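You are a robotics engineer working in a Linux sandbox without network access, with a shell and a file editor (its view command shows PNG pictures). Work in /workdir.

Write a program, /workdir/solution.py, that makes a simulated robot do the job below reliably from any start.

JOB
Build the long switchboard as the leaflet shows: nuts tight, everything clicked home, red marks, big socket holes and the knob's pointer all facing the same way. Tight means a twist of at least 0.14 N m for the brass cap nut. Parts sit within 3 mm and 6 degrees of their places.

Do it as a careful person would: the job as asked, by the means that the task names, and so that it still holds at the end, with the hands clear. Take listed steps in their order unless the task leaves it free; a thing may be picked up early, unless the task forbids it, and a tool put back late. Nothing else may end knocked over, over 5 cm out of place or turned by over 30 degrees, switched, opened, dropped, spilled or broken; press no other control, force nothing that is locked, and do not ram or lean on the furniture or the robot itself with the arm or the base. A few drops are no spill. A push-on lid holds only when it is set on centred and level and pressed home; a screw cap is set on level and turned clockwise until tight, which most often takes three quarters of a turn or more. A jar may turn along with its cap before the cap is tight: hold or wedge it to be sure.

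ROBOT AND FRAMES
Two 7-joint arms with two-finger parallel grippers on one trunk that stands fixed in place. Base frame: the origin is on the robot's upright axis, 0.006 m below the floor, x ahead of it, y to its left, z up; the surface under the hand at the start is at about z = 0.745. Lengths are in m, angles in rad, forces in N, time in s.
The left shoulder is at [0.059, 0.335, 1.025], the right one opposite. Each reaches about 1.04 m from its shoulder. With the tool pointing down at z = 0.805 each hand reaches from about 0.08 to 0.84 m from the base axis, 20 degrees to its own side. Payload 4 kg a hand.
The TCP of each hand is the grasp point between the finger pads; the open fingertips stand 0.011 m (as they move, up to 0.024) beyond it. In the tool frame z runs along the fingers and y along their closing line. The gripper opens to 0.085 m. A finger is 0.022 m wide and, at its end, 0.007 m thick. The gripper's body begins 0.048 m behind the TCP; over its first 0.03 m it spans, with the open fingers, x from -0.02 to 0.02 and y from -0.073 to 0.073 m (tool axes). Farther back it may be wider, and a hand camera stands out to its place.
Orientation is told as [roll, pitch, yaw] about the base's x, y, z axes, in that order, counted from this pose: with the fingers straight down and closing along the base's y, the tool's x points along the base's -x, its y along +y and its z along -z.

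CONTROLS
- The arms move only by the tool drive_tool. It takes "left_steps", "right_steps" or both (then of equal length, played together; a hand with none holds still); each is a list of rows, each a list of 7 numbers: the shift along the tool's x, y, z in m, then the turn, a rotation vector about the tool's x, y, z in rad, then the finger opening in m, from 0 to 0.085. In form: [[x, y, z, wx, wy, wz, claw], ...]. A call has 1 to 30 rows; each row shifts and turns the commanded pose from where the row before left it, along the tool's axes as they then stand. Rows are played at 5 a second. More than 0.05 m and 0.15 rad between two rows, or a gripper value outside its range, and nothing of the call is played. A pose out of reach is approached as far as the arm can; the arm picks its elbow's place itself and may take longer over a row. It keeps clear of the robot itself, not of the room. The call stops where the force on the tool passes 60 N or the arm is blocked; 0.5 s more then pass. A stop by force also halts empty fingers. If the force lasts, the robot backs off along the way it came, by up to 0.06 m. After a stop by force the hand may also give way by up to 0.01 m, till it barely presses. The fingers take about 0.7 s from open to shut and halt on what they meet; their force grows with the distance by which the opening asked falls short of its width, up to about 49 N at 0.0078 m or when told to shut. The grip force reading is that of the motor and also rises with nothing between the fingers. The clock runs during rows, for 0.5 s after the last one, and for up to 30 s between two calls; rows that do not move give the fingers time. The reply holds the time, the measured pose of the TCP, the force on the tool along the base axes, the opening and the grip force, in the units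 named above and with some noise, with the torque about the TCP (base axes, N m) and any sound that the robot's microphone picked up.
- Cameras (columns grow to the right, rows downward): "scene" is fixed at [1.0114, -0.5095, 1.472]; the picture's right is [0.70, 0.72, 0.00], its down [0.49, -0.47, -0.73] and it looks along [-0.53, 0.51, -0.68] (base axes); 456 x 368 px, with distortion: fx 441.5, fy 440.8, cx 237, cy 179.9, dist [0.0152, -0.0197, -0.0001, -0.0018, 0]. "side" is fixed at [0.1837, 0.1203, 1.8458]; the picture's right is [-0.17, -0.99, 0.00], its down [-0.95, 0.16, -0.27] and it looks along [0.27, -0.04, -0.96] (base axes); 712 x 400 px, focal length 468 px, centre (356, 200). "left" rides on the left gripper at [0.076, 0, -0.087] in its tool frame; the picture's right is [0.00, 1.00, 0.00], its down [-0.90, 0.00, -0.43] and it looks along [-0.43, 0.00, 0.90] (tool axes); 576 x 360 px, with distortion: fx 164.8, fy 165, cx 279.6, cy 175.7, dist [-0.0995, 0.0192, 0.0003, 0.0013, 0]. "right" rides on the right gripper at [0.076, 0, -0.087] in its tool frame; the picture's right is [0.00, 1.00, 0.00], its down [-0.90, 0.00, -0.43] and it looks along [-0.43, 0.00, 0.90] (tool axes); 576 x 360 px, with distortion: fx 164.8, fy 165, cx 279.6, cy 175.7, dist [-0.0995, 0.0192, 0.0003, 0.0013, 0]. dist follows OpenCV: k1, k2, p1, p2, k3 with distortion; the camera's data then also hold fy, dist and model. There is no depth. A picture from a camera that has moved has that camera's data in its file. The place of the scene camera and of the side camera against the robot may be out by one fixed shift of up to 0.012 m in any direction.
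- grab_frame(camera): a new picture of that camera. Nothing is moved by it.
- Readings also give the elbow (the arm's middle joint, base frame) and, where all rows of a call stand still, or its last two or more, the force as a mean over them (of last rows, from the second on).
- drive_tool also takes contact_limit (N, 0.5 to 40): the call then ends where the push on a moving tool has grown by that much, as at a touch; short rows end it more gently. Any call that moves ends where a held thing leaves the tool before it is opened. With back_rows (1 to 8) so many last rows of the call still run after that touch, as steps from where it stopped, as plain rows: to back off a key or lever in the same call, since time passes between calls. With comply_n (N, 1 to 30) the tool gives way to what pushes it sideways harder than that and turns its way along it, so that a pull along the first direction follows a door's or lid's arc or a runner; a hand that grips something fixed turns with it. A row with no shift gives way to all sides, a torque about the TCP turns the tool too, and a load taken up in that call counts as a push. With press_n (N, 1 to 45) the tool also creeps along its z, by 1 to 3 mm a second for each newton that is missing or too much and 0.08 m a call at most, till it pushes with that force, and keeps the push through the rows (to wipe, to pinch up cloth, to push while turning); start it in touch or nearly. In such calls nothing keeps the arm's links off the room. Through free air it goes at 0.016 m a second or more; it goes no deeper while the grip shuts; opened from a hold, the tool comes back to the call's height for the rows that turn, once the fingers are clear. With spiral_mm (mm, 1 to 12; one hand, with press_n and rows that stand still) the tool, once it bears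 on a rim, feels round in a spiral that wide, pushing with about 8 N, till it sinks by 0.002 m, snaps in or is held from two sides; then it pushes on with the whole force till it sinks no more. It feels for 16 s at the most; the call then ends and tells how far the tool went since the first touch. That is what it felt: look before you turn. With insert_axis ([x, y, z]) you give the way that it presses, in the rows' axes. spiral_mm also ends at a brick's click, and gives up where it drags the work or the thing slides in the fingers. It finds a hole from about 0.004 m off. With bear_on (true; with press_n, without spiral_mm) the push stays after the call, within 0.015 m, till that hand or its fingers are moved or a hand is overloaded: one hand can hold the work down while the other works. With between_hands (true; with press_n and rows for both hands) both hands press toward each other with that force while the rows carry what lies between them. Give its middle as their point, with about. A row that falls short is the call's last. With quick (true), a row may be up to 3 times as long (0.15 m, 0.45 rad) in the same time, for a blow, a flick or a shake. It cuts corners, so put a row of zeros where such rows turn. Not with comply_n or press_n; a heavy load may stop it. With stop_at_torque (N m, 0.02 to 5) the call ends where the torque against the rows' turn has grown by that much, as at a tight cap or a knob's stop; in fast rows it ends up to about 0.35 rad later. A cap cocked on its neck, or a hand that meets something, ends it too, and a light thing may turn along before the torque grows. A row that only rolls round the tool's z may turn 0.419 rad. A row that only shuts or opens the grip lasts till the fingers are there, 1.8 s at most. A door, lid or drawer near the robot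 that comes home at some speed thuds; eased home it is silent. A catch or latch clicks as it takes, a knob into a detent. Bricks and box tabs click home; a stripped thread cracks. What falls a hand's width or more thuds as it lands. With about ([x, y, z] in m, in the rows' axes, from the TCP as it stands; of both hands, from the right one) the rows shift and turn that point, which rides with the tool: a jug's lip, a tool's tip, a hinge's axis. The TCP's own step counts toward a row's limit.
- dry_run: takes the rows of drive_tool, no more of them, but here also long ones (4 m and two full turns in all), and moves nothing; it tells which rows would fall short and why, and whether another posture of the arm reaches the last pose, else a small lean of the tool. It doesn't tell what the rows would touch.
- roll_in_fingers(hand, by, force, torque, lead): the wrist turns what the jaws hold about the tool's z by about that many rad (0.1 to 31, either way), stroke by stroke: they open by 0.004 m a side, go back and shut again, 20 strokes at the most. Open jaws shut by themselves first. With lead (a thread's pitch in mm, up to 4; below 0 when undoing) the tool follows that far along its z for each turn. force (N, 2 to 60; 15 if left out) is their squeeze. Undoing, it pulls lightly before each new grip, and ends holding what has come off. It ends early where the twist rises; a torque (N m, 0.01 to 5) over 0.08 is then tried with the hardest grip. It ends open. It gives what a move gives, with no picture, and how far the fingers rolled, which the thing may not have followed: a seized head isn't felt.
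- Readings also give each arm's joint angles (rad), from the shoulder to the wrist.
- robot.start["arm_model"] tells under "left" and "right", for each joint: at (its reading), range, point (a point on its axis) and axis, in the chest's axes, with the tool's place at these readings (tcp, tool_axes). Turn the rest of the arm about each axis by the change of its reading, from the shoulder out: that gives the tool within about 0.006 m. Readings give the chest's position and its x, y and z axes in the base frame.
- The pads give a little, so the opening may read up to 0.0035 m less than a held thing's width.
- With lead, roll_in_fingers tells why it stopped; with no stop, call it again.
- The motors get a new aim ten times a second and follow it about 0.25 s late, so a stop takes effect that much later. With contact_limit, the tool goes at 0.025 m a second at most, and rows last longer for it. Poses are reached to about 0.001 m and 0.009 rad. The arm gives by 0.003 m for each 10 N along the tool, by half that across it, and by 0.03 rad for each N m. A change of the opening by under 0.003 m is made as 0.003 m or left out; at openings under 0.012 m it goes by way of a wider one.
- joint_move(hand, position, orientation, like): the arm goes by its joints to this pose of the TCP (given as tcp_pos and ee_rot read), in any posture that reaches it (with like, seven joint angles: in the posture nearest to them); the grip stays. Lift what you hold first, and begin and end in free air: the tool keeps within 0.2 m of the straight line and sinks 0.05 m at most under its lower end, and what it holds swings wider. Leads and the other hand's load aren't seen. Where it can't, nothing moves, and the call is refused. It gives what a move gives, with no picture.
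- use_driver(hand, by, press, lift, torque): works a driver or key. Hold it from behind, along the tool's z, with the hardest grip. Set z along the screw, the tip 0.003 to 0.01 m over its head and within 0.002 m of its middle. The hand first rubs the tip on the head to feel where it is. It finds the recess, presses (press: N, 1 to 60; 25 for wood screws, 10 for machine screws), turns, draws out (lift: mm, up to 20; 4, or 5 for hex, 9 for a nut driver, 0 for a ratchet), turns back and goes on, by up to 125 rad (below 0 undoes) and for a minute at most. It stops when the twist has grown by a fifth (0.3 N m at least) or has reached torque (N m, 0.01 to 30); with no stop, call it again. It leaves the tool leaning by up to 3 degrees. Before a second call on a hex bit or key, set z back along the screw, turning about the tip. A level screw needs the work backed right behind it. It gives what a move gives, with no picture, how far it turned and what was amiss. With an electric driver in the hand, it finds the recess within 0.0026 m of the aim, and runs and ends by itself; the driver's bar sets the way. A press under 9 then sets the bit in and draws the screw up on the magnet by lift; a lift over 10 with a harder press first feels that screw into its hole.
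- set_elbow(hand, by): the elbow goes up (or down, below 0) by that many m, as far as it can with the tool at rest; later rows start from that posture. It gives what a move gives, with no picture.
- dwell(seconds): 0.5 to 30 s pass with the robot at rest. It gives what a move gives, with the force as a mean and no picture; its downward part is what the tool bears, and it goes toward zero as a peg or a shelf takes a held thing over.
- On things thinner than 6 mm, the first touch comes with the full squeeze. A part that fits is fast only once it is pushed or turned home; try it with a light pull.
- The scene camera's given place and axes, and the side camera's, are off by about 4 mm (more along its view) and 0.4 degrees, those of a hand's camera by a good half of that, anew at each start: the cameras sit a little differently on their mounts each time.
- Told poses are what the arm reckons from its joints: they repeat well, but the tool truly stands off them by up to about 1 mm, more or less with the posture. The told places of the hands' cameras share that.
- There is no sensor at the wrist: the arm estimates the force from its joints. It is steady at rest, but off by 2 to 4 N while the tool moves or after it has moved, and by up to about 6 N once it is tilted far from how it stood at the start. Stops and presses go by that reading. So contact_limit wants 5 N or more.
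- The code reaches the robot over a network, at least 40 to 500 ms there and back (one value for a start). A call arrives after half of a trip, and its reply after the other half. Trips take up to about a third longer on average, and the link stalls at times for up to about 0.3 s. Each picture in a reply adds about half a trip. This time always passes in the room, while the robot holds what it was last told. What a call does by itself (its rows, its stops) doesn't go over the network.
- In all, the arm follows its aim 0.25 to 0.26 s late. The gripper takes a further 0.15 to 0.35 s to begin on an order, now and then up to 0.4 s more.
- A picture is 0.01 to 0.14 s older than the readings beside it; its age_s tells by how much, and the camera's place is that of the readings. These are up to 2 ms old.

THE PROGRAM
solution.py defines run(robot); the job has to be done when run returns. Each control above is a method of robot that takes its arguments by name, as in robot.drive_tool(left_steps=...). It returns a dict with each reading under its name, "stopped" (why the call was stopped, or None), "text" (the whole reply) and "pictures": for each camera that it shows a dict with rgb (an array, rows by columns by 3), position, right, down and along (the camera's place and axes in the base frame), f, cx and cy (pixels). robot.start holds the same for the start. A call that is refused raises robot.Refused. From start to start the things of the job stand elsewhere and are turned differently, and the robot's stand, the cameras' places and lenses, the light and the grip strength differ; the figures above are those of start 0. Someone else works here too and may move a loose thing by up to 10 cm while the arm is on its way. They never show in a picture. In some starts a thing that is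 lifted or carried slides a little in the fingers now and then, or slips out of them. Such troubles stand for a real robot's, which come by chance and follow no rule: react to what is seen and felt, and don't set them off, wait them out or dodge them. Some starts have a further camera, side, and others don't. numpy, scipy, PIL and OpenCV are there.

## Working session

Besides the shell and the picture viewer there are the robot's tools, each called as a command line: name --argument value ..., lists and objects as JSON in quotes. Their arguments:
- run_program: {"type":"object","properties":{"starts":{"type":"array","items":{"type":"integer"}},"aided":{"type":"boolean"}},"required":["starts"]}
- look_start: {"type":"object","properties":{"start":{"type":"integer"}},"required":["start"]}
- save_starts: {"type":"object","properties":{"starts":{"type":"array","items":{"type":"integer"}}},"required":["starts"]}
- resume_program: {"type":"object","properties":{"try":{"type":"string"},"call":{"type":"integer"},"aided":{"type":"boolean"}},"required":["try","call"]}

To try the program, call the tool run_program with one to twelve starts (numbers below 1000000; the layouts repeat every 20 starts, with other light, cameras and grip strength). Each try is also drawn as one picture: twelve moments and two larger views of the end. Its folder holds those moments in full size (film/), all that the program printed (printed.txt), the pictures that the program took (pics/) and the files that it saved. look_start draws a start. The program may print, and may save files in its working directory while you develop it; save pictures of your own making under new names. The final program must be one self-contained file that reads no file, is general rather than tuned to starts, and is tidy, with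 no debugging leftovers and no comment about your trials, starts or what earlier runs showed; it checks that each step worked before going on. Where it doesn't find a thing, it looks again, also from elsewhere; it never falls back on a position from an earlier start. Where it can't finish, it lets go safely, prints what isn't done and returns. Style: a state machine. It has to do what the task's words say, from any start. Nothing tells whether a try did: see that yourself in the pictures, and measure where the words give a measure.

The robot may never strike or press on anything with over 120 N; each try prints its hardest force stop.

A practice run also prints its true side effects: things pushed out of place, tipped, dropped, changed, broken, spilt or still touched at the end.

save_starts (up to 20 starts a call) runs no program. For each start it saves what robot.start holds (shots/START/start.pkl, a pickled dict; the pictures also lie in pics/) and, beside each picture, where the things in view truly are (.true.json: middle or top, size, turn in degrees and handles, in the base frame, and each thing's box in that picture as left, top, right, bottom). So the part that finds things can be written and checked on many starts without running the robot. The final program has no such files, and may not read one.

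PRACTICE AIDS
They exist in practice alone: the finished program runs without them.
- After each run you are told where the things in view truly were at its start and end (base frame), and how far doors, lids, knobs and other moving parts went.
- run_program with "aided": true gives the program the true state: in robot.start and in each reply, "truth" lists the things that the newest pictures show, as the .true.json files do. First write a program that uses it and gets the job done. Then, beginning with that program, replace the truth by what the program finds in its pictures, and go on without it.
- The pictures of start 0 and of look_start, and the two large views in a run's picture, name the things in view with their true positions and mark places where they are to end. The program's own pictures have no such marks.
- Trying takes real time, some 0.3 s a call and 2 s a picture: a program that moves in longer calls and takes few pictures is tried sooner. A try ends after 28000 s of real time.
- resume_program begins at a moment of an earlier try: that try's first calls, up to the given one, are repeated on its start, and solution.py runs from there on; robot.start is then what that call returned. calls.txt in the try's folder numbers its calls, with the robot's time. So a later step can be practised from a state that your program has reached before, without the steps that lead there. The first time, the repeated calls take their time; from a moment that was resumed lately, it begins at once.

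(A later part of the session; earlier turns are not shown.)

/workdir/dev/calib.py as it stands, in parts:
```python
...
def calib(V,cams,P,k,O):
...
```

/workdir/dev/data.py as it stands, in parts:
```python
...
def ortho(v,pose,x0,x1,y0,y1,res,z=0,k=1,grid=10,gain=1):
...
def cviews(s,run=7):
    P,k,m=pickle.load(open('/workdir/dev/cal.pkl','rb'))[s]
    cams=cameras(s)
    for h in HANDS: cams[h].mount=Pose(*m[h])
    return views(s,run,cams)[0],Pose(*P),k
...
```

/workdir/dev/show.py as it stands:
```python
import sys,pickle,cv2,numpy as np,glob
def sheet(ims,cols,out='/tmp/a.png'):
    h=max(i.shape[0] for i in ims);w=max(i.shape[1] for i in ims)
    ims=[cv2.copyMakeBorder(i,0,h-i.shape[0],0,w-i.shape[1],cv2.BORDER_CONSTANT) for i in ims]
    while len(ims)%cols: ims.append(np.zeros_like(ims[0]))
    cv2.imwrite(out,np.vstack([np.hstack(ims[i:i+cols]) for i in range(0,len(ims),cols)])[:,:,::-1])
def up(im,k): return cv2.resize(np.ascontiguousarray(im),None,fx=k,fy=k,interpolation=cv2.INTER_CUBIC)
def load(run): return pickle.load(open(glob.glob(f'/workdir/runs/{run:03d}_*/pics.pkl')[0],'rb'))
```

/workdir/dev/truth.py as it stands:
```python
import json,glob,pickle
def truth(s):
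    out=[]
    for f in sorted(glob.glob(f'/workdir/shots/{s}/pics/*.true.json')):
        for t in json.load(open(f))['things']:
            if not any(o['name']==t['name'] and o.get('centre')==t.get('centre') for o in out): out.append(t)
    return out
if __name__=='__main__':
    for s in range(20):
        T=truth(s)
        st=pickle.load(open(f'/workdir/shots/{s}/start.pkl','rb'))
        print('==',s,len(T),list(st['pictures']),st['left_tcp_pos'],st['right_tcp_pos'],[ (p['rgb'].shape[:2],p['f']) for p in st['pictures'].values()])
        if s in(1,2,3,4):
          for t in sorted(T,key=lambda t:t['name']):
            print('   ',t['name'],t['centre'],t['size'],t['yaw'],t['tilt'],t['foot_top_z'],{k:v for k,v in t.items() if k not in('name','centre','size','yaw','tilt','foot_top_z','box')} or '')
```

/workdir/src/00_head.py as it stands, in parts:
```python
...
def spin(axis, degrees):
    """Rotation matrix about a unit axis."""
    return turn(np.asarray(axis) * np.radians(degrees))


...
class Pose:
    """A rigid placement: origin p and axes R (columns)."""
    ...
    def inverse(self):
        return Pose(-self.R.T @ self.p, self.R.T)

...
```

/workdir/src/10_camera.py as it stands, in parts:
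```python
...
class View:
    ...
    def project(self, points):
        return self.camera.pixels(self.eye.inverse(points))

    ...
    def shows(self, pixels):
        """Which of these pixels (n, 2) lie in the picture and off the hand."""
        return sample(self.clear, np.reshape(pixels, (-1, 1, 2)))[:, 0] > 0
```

View /tmp/a.png

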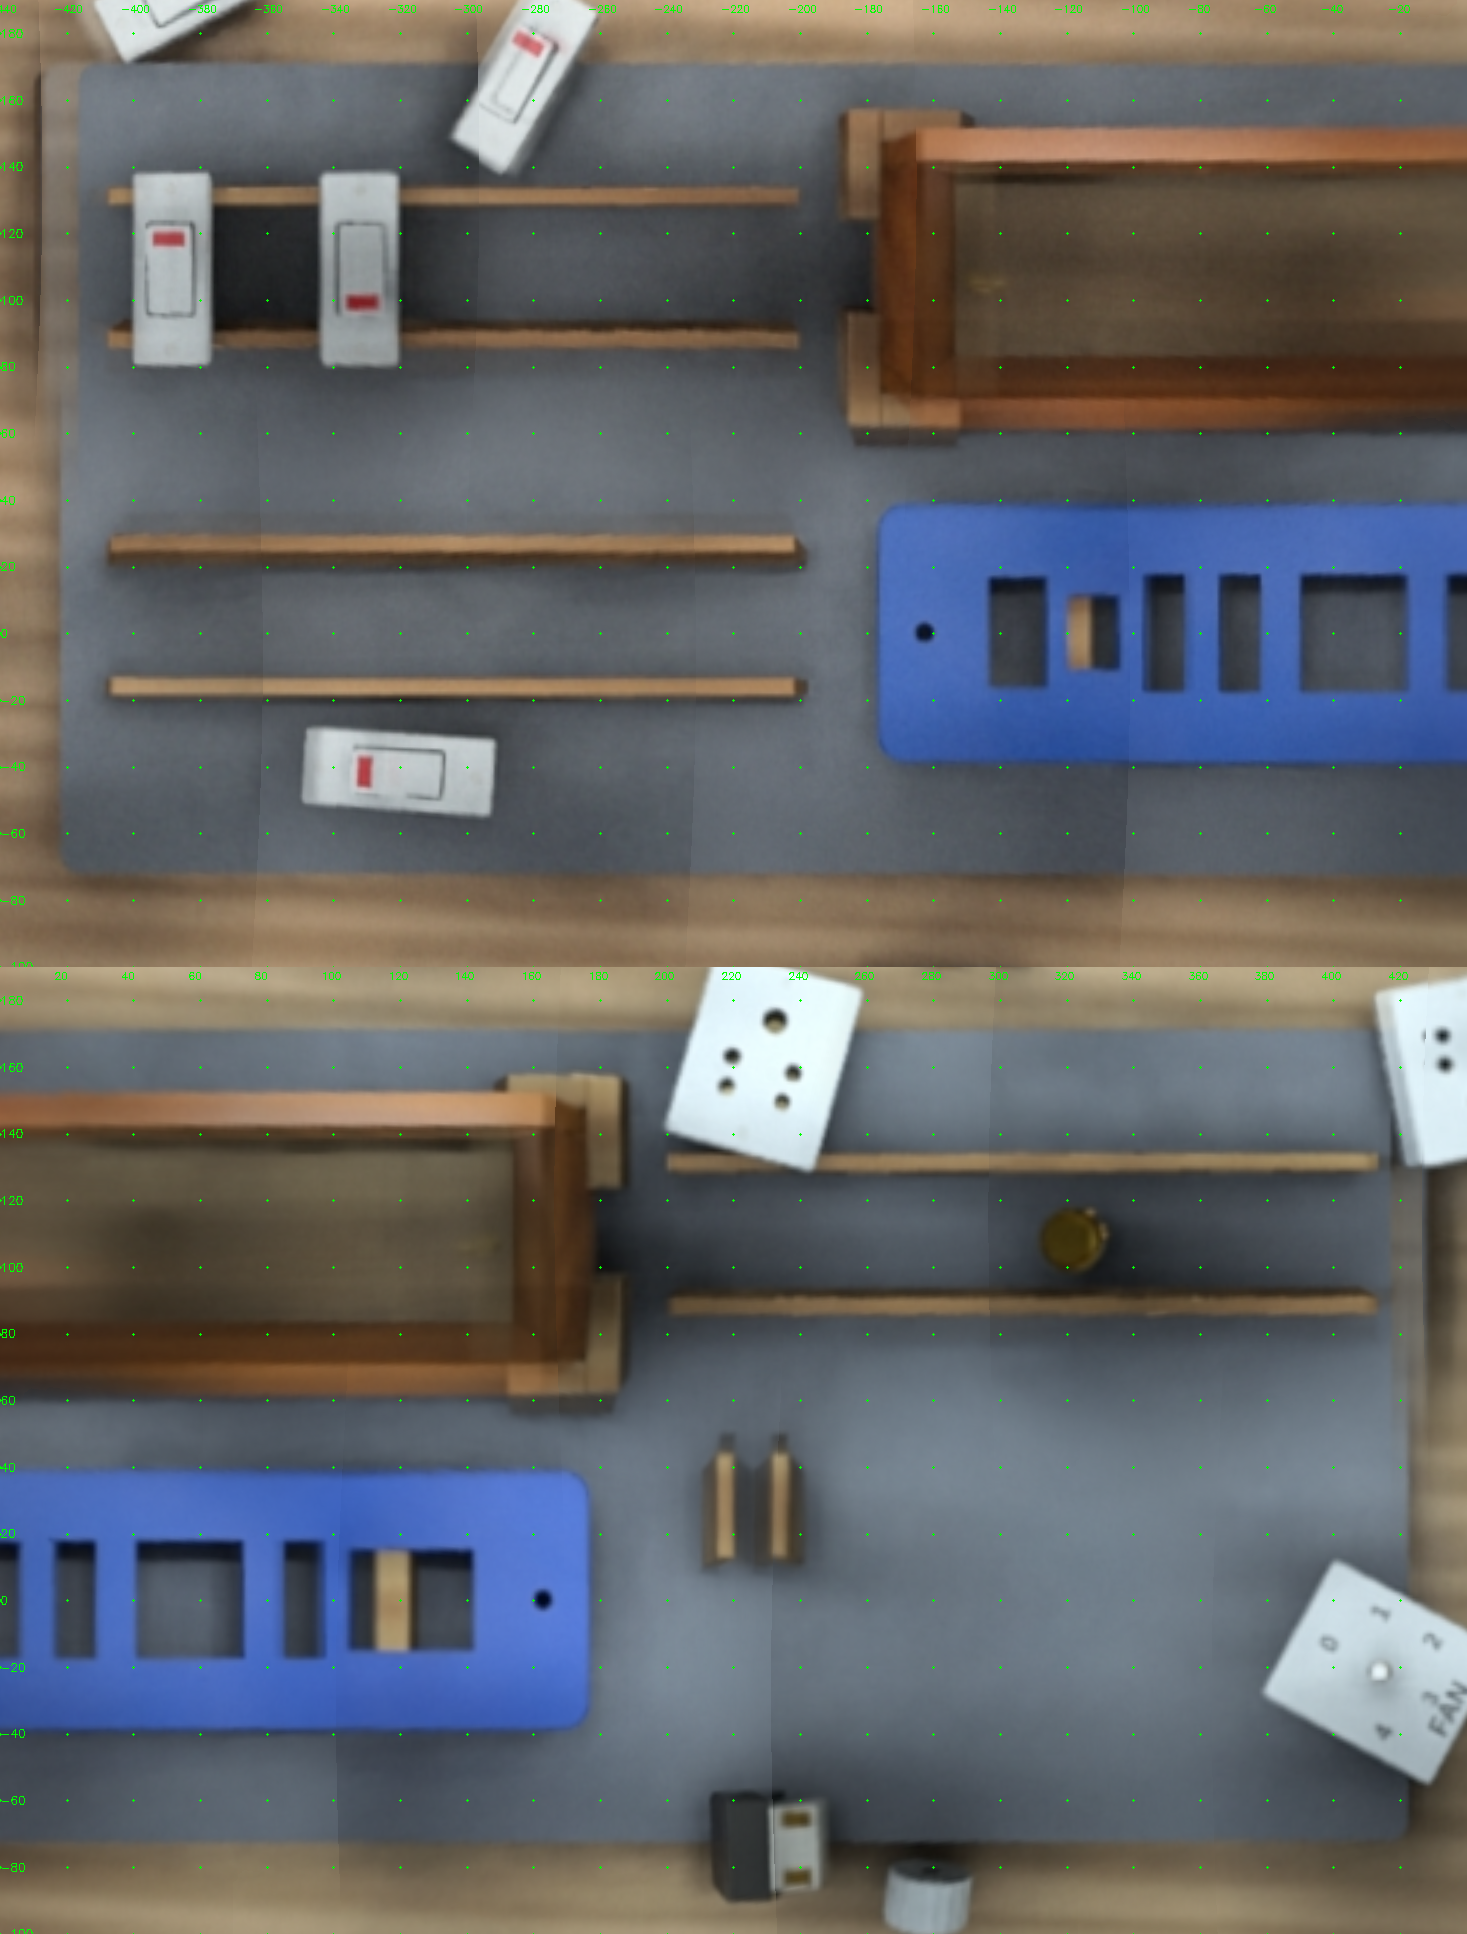

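```bash
cd /workdir
cd dev; python3 - <<'E'
from data import *
V4,P,k=cviews(0,4); V5,_,_=cviews(0,5)
C=[v for v in V4 if v.tag=='close']; T=lambda t:[v for v in V5 if v.tag==t]
def top(v,p,yaw,k=k,R=np.eye(3),g=1): return ortho(v,Pose(p,spin(Z,yaw)@R),-30,30,-32,32,0.16,0,k,gain=g)
ims=[top(C[7],[0.553,0.297,0.780],-85),top(C[4],[0.596,-0.209,0.780],-85),top(T('holder_near')[0],[0.42,0.473,0.766],136),top(T('lamp_near')[0],[0.486,0.415,0.779],87),top(T('knob_near')[0],[0.385,-0.267,0.761],111)]
def best(s,p):
    V,P,k=cviews(s); V=[v for v in V if v.tag=='scan' and v.shows(v.project(p))[0]]
    return min(V,key=lambda v:np.linalg.norm(v.eye.p-p)),k
for s,p,yaw in((1,[0.579,-0.318,0.776],-85),(1,[0.456,-0.174,0.765],172),(13,[0.397,0.128,0.765],17),(12,[0.345,-0.298,0.757],-81),(12,[0.351,0.305,0.763],66)):
    v,kk=best(s,np.array(p)); ims.append(top(v,p,yaw,kk))
side=np.column_stack([X,Z,-Y])
ims.append(top(C[0],P(np.array([-163,110.3,31])*MM*k),-85))
ims.append(top(C[1],P(np.array([-163,110.3,31])*MM*k),-85,R=side))
ims.append(top(C[1],P(np.array([-163,73.5,11])*MM*k),-85,R=side))
for t in('switch','holder'):
    v=T(t+'_studio')[0]; Q=Pose(*v.poses['left'])@Pose([-0.006,0,0.02],np.column_stack([Y,-Z,-X])); ims.append(ortho(v,Q,-30,30,-32,32,0.16,0,k)); print(Q.inverse(v.eye.p)*1000)
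sheet(ims,5)
for v in C[:2]: print(P.inverse(v.eye.p)*1000)
E
```

```text
[ -7.38 -64.31  54.05]
[-18.44 -60.44  59.26]
[-166.63   74.63  103.14]
[-163.94  -33.86   72.29]
```

View /tmp/a.png

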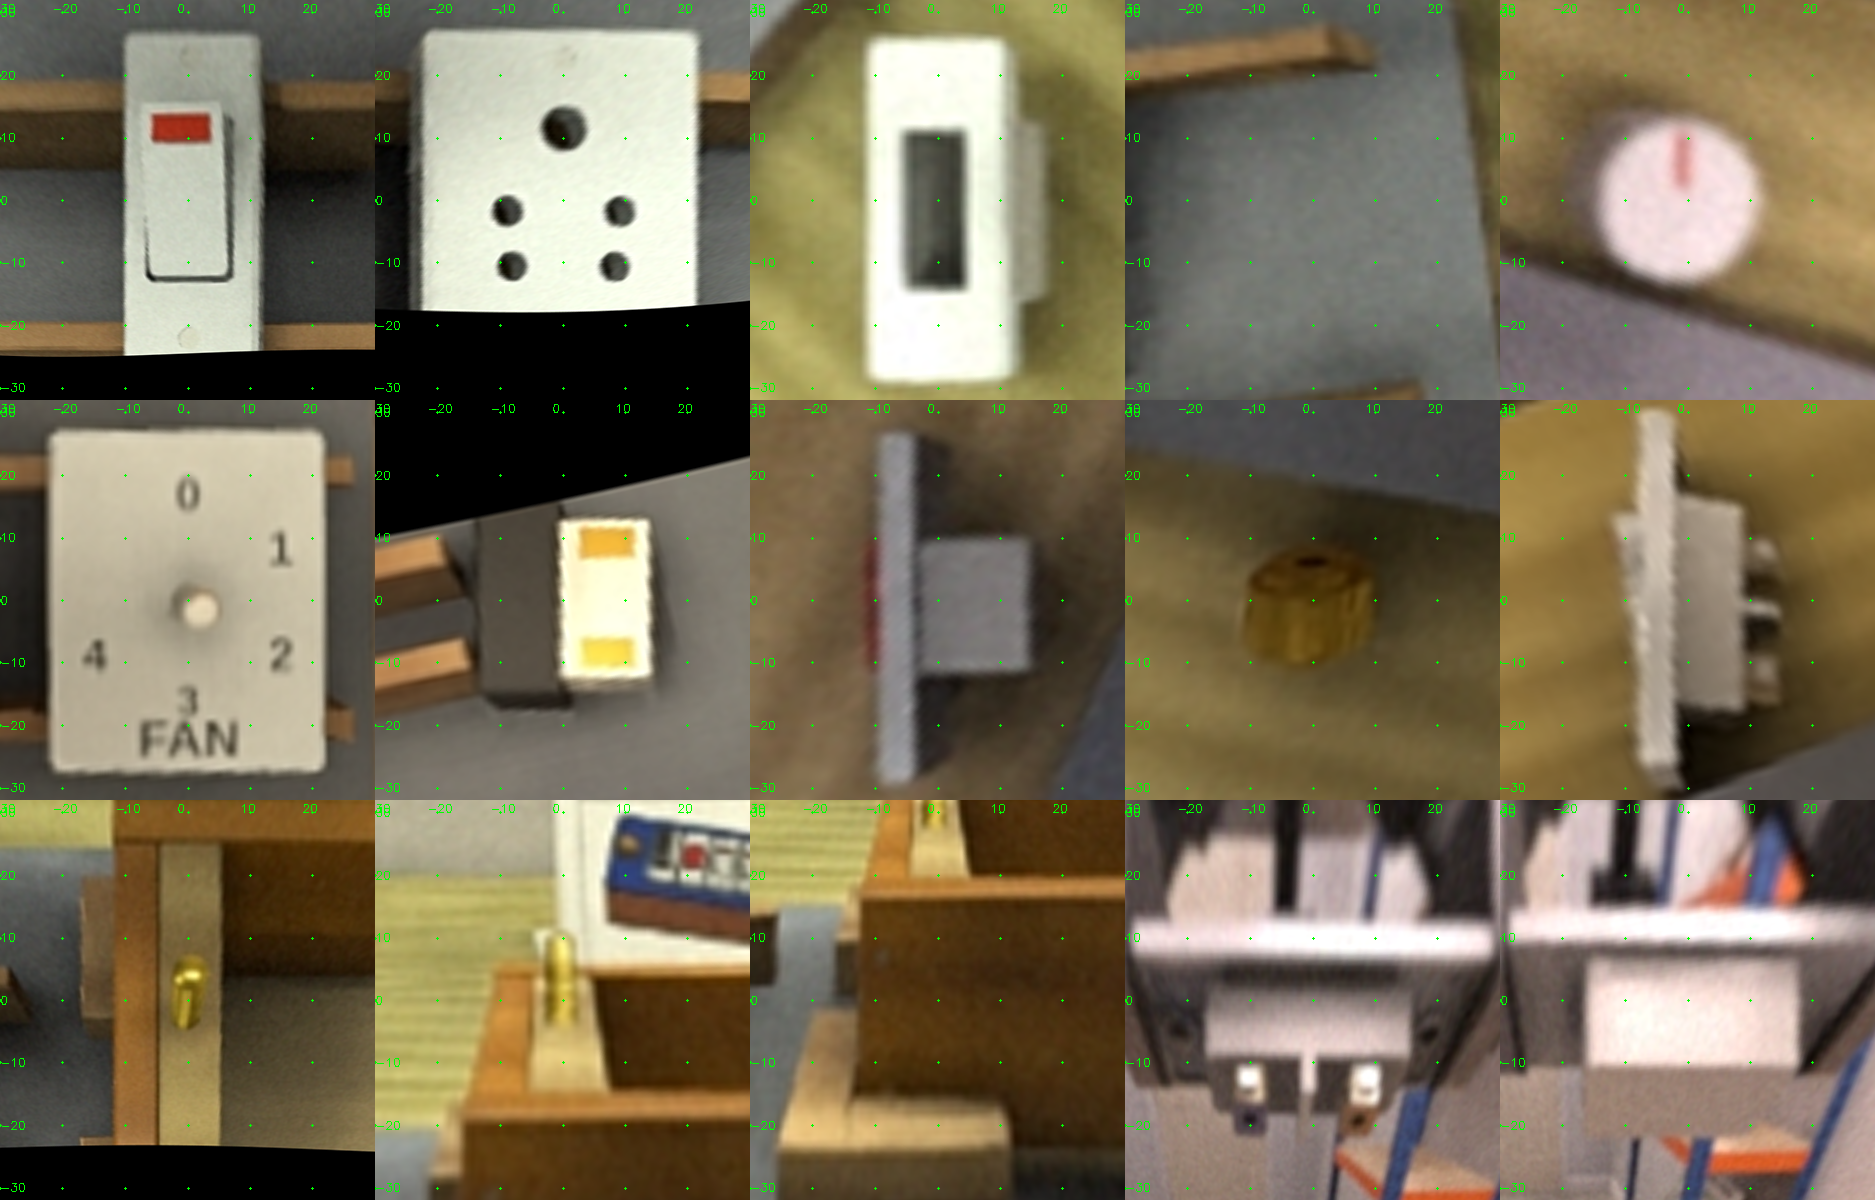

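```bash
cd /workdir && ls -la . src dev runs
```

```text
.:
total 44
drwxr-xr-x  8 agent agent 4096 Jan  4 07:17 .
drwxr-xr-x 22 root  root  4096 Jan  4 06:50 ..
drwxr-xr-x  2 agent agent 4096 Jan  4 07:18 dev
drwxr-xr-x  2 agent agent 4096 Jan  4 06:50 pics
drwxr-xr-x 20 agent agent 4096 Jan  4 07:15 runs
drwxr-xr-x 22 agent agent 4096 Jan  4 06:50 shots
-rw-r--r--  1 agent agent 7462 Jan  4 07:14 solution.py
drwxr-xr-x  2 agent agent 4096 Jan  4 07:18 src
drwxr-xr-x  3 agent agent 4096 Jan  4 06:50 start0

dev:
total 56
drwxr-xr-x 2 agent agent 4096 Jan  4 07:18 .
drwxr-xr-x 8 agent agent 4096 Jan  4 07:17 ..
-rw-r--r-- 1 agent agent 6276 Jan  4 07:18 cal.pkl
-rw-r--r-- 1 agent agent 2691 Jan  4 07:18 calib.py
-rw-r--r-- 1 agent agent 3085 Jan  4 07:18 data.py
-rw-r--r-- 1 agent agent  650 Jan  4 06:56 e1.py
-rw-r--r-- 1 agent agent 1837 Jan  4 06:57 e2.py
-rw-r--r-- 1 agent agent 2160 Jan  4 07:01 e3.py
-rw-r--r-- 1 agent agent 1628 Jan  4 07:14 e4.py
-rw-r--r-- 1 agent agent  599 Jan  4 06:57 show.py
-rw-r--r-- 1 agent agent  853 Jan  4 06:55 truth.py
-rw-r--r-- 1 agent agent 5834 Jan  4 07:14 xlib.py

runs:
total 80
drwxr-xr-x 20 agent agent 4096 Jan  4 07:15 .
drwxr-xr-x  8 agent agent 4096 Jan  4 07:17 ..
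drwxr-xr-x  3 agent agent 4096 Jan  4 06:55 002_start3
drwxr-xr-x  4 agent agent 4096 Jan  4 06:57 003_start0
drwxr-xr-x  4 agent agent 4096 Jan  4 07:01 004_start0
drwxr-xr-x  4 agent agent 4096 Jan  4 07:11 005_start0
drwxr-xr-x  4 agent agent 4096 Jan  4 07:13 006_start19
drwxr-xr-x  4 agent agent 4096 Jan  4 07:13 006_start3
drwxr-xr-x  4 agent agent 4096 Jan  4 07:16 007_start0
drwxr-xr-x  4 agent agent 4096 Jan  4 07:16 007_start1
drwxr-xr-x  4 agent agent 4096 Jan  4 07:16 007_start10
drwxr-xr-x  4 agent agent 4096 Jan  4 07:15 007_start12
drwxr-xr-x  4 agent agent 4096 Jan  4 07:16 007_start13
drwxr-xr-x  4 agent agent 4096 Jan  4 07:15 007_start14
drwxr-xr-x  4 agent agent 4096 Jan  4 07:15 007_start3
drwxr-xr-x  4 agent agent 4096 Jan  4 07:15 007_start5
drwxr-xr-x  4 agent agent 4096 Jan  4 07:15 007_start6
drwxr-xr-x  4 agent agent 4096 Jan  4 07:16 007_start7
drwxr-xr-x  4 agent agent 4096 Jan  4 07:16 007_start8
drwxr-xr-x  4 agent agent 4096 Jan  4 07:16 007_start9

src:
total 28
drwxr-xr-x 2 agent agent 4096 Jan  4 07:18 .
drwxr-xr-x 8 agent agent 4096 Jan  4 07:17 ..
-rw-r--r-- 1 agent agent 2179 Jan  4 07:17 00_head.py
-rw-r--r-- 1 agent agent 1470 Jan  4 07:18 05_hand_shape.py
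-rw-r--r-- 1 agent agent 3722 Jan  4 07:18 10_camera.py
-rw-r--r-- 1 agent agent 5343 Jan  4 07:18 15_edges.py
```

```bash
cd /workdir && cat src/*.py
```

```text
"""Builds the long switchboard with two arms and their hand cameras."""
from dataclasses import dataclass, field
from enum import Enum, auto
from functools import cached_property

import cv2
import numpy as np
from scipy import ndimage
from scipy.spatial.transform import Rotation

cv2.setNumThreads(1)

MM = 0.001
HANDS = ("left", "right")
X, Y, Z = np.eye(3)


# ---------------------------------------------------------------------------
# Geometry
# ---------------------------------------------------------------------------

def turn(vector):
    """Rotation matrix (or matrices) of a rotation vector in rad."""
    return Rotation.from_rotvec(vector).as_matrix()


def spin(axis, degrees):
    """Rotation matrix about a unit axis."""
    return turn(np.asarray(axis) * np.radians(degrees))


def turn_vector(matrix):
    return Rotation.from_matrix(matrix).as_rotvec()


def unit(vector):
    vector = np.asarray(vector)
    return vector / np.maximum(np.linalg.norm(vector, axis=-1, keepdims=True), 1e-12)


def degrees_between(a, b):
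    return float(np.degrees(np.arccos(np.clip(unit(a) @ unit(b), -1, 1))))


class Pose:
    """A rigid placement: origin p and axes R (columns)."""

    def __init__(self, p=(0, 0, 0), R=None):
        self.p = np.array(p, float)
        self.R = np.eye(3) if R is None else np.array(R, float)

    def __matmul__(self, other):
        return Pose(self.p + self.R @ other.p, self.R @ other.R)

    def __call__(self, points):
        return np.asarray(points) @ self.R.T + self.p

    @property
    def inverse(self):
        return Pose(-self.R.T @ self.p, self.R.T)

    @property
    def tilt(self):
        return degrees_between(self.R[:, 2], Z)

    def shifted(self, by):
        return Pose(self.p + by, self.R)

    def nudged(self, step):
        """Shifted by step[:3] and turned by step[3:6], both in the outer frame."""
        return Pose(self.p + step[:3], turn(step[3:6]) @ self.R)

    def gap(self, other):
        """Distance in m and angle in degrees to another pose."""
        return (float(np.linalg.norm(self.p - other.p)),
                float(np.degrees(np.linalg.norm(turn_vector(self.R.T @ other.R)))))


# ---------------------------------------------------------------------------
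# The shape of a hand, in the tool frame
# ---------------------------------------------------------------------------

WIDE_OPEN = 0.085
TOOL_DOWN = np.diag([-1.0, 1.0, -1.0])
CAMERA_ON_TOOL = np.array([0.076, 0.0, -0.087])


def fingertip(opening):
    """How far the fingertips stand beyond the TCP; they swing forward as they close."""
    return float(np.sqrt(0.0571 ** 2 - (opening / 2 - 0.005) ** 2) - 0.0322)


def finger_sections(opening):
    """One finger as a chain of cross-sections: (half width in x, inner y, outer y, z) in mm."""
    half, tip = opening / 2 / MM, fingertip(opening) / MM
    return [(7, half, half + 7, tip), (11, half, half + 7, tip - 4),
            (11, half, half + 12, tip - 7), (11, half, half + 12, tip - 38),
            (19, half, half + 32, tip - 45), (20, 0, 73, -80)]


def section_corners(half_x, inner, outer, z):
    return np.array([[-half_x, inner, z], [half_x, inner, z], [half_x, outer, z], [-half_x, outer, z]]) * MM


def hand_pieces(opening):
    """The corners of the convex pieces of the hand that its own camera can see."""
    rings = [section_corners(*section) for section in finger_sections(opening)]
    finger = [np.vstack(pair) for pair in zip(rings, rings[1:])]
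    palm = np.vstack([section_corners(18, -18, 18, -46), section_corners(26, -45, 45, -80)])
    return finger + [piece * [1, -1, 1] for piece in finger] + [palm]


# ---------------------------------------------------------------------------
# Cameras
# ---------------------------------------------------------------------------

def told_camera_pose(picture):
    u, _, vt = np.linalg.svd(np.column_stack([picture[k] for k in ("right", "down", "along")]))
    return Pose(picture["position"], u @ vt)


def sample(image, pixels):
    """Bilinear look-up of an image at pixels of shape (a, b, 2)."""
    return cv2.remap(image, np.ascontiguousarray(pixels, np.float32), None, cv2.INTER_LINEAR,
                     borderMode=cv2.BORDER_REPLICATE)


class Camera:
    """A hand camera: its lens, where it is said to sit on the tool, and where it is found to sit."""

    def __init__(self, picture, tool):
        self.focal = np.array([picture["f"], picture.get("fy", picture["f"])], np.float32)
        self.centre = np.array([picture["cx"], picture["cy"]], np.float32) - 0.5
        self.dist = [float(k) for k in picture.get("dist", np.zeros(5))]
        self.shape = picture["rgb"].shape[:2]
        self.told_mount = tool.inverse @ told_camera_pose(picture)
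        self.mount = self.told_mount

    def pixels(self, points):
        """Pixels of points that are given in the camera's own frame."""
        k1, k2, p1, p2, k3 = self.dist
        depth = np.maximum(points[..., 2], 0.01)
        x, y = np.clip(points[..., 0] / depth, -4, 4), np.clip(points[..., 1] / depth, -4, 4)
        r2 = x * x + y * y
        common = 1 + r2 * (k1 + r2 * (k2 + r2 * k3)) + 2 * p1 * y + 2 * p2 * x
        return np.stack([(x * common + p2 * r2) * self.focal[0] + self.centre[0],
                         (y * common + p1 * r2) * self.focal[1] + self.centre[1]], -1)

    def rays(self, pixels):
        """Unit rays through pixels, in the camera's own frame."""
        seen = ((np.asarray(pixels, float) - self.centre) / self.focal).reshape(-1, 1, 2)
        flat = cv2.undistortPointsIter(seen, np.eye(3), np.array(self.dist), None, None,
                                       (cv2.TERM_CRITERIA_COUNT, 20, 0))[:, 0]
        return unit(np.column_stack([flat, np.ones(len(flat))]))


class View:
    """One picture of a hand camera, with the tool's pose and opening when it was taken."""

    def __init__(self, camera, picture, opening):
        self.camera = camera
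        self.rgb = np.ascontiguousarray(picture["rgb"])
        self.tool = told_camera_pose(picture) @ camera.told_mount.inverse
        self.opening = opening

    @property
    def eye(self):
        return self.tool @ self.camera.mount

    def project(self, points):
        return self.camera.pixels(self.eye.inverse(points))

    def on_level(self, pixels, height):
        """Where the rays through pixels meet the level plane at this height."""
        eye = self.eye
        rays = self.camera.rays(pixels) @ eye.R.T
        return eye.p + rays * ((height - eye.p[2]) / np.minimum(rays[:, 2:], -0.02))

    def unmasked(self, margin):
        """1 where the picture shows the room and not the hand itself."""
        mask = np.zeros(self.camera.shape, np.uint8)
        mask[2:-2, 2:-2] = 1
        for piece in hand_pieces(self.opening):
            piece = ((piece[:, None] + piece) / 2).reshape(-1, 3)
            corners = self.camera.pixels(self.camera.mount.inverse(piece))
            cv2.fillConvexPoly(mask, cv2.convexHull(np.round(corners).astype(np.int32)), 0)
        return cv2.erode(mask, np.ones((2 * margin + 1,) * 2, np.uint8))

    @cached_property
    def clear(self):
        return self.unmasked(6)

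    def shows(self, pixels):
        """Which of these pixels (n, 2) lie in the picture and off the hand."""
        return sample(self.clear, np.reshape(pixels, (-1, 1, 2)))[:, 0] > 0


# ---------------------------------------------------------------------------
# Fitting known outlines to pictures
# ---------------------------------------------------------------------------

BLUE = np.array([-0.6, -0.1, 0.9], np.float32)
BRIGHT = np.array([0.15, 0.45, 0.4], np.float32)


@dataclass
class Outline:
    """Points along the edges of a flat face, across which one colour mix falls off."""
    points: np.ndarray
    outward: np.ndarray
    facing: np.ndarray
    wall: np.ndarray

    def __add__(self, other):
        return Outline(*(np.concatenate([a, b]) for a, b in zip(vars(self).values(), vars(other).values())))

    def where(self, keep):
        return Outline(*(a[keep] for a in vars(self).values()))


def level_outline(points, outward, wall, hole):
    """Outline of an upward face (mm); wall is how far the face's side drops at the edge."""
    count = len(points)
    return Outline(np.array(points) * MM, np.array(outward) * (-1.0 if hole else 1.0),
                   np.tile(Z, (count, 1)), np.full(count, wall * MM))


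def rectangle_outline(centre, size, wall=0.0, hole=False, corner=1.5, pitch=2.0):
    points, outward = [], []
    for out, along, across, length in ((X, Y, *size), (Y, X, *size[::-1])):
        end = length / 2 - corner
        for t in np.linspace(-end, end, int(2 * end / pitch) + 2):
            for side in (out, -out):
                points.append(centre + side * across / 2 + along * t)
                outward.append(side)
    return level_outline(points, outward, wall, hole)


def ring(count):
    angles = np.arange(count) * 2 * np.pi / count
    return np.column_stack([np.cos(angles), np.sin(angles), np.zeros(count)])


def circle_outline(centre, diameter, wall=0.0, hole=False):
    outward = ring(max(12, int(2 * diameter)))
    return level_outline(centre + outward * diameter / 2, outward, wall, hole)


@dataclass
class Sight:
    """An outline in one view; place maps the unknowns to its (maybe scaled) pose in the camera's frame."""
    view: View
    outline: Outline
    colour: np.ndarray
    place: callable
    contrast: float = 6.0

    def match(self, unknowns, reach):
        """Model points, the pixels where their edge is found, the edge normals, and how many were sought."""
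        pose, outline, camera = self.place(unknowns), self.outline, self.view.camera
        points, outward, facing = pose(outline.points), outline.outward @ pose.R.T, outline.facing @ pose.R.T
        pixels = camera.pixels(points)
        along = unit(camera.pixels(points + np.cross(facing, outward) * 1e-4) - pixels)
        normal = along[:, ::-1] * [1, -1]
        normal *= np.sign(np.sum(normal * (camera.pixels(points + outward * 1e-4) - pixels), 1))[:, None]
        wall = np.sum(normal * (camera.pixels(points - facing * outline.wall[:, None]) - pixels), 1)
        blurred_with_wall = (wall > 0.5) & (wall < 2.5) & (reach < 3)
        keep = (self.view.shows(pixels) & (np.sum(unit(points) * facing, 1) < -0.35)
                & (unit(points)[:, 2] > 0.55) & ~blurred_with_wall)
        pixels, normal = pixels[keep], normal[keep]
        if not keep.any():
            return outline.points[keep], pixels, normal, 0
        steps = np.arange(-reach - 1, reach + 1.01, 0.5)
        profile = sample(self.view.rgb, pixels[:, None] + normal[:, None] * steps[:, None]) @ self.colour
        fall = (profile[:, :-3] - profile[:, 3:]) / 1.5
        middle = (steps[:-3] + steps[3:]) / 2
        best = np.argmax(fall[:, 1:-1] / (1 + 0.5 * (middle[1:-1] / reach) ** 2), 1) + 1
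        before, peak, after = (fall[np.arange(len(best)), best + i] for i in (-1, 0, 1))
        offset = middle[best] + 0.25 * (after - before) / np.maximum(2 * peak - before - after, 1e-6)
        found = (peak > self.contrast) & (peak >= before) & (peak >= after)
        return (outline.points[keep][found], (pixels + normal * offset[:, None])[found], normal[found],
                int(keep.sum()))


@dataclass
class Fit:
    unknowns: np.ndarray
    matched: int
    share: float
    error: float


def fit_outlines(sights, spread, reaches=(4, 4, 2, 1.5, 1.5)):
    """Robust least squares of the edge distances; spread is the prior deviation of each unknown."""
    spread = np.array(spread, float)
    scaled = np.zeros(len(spread))
    for reach in reaches:
        matches = [sight.match(scaled * spread, reach) for sight in sights]

        def distances(values):
            return np.concatenate([
                np.sum((sight.view.camera.pixels(sight.place(values * spread)(points)) - found) * normal, 1)
                for sight, (points, found, normal, _) in zip(sights, matches)])

        miss = distances(scaled)
        slope = np.column_stack([(distances(scaled + 0.01 * e) - miss) / 0.01 for e in np.eye(len(spread))])
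        step = np.zeros(len(spread))
        for width in reach * np.array([1, 0.5, 0.3, 0.2]):
            weighted = slope.T / (1 + ((miss + slope @ step) / width) ** 2) / 0.5 ** 2
            step = -np.linalg.solve(weighted @ slope + np.eye(len(spread)), weighted @ miss + scaled)
        scaled += step
    miss = np.abs(miss + slope @ step)
    close = miss[miss < 0.6]
    return Fit(scaled * spread, len(close), len(close) / max(1, sum(m[3] for m in matches)),
               float(np.sqrt(np.mean(close ** 2))) if len(close) else np.inf)
```

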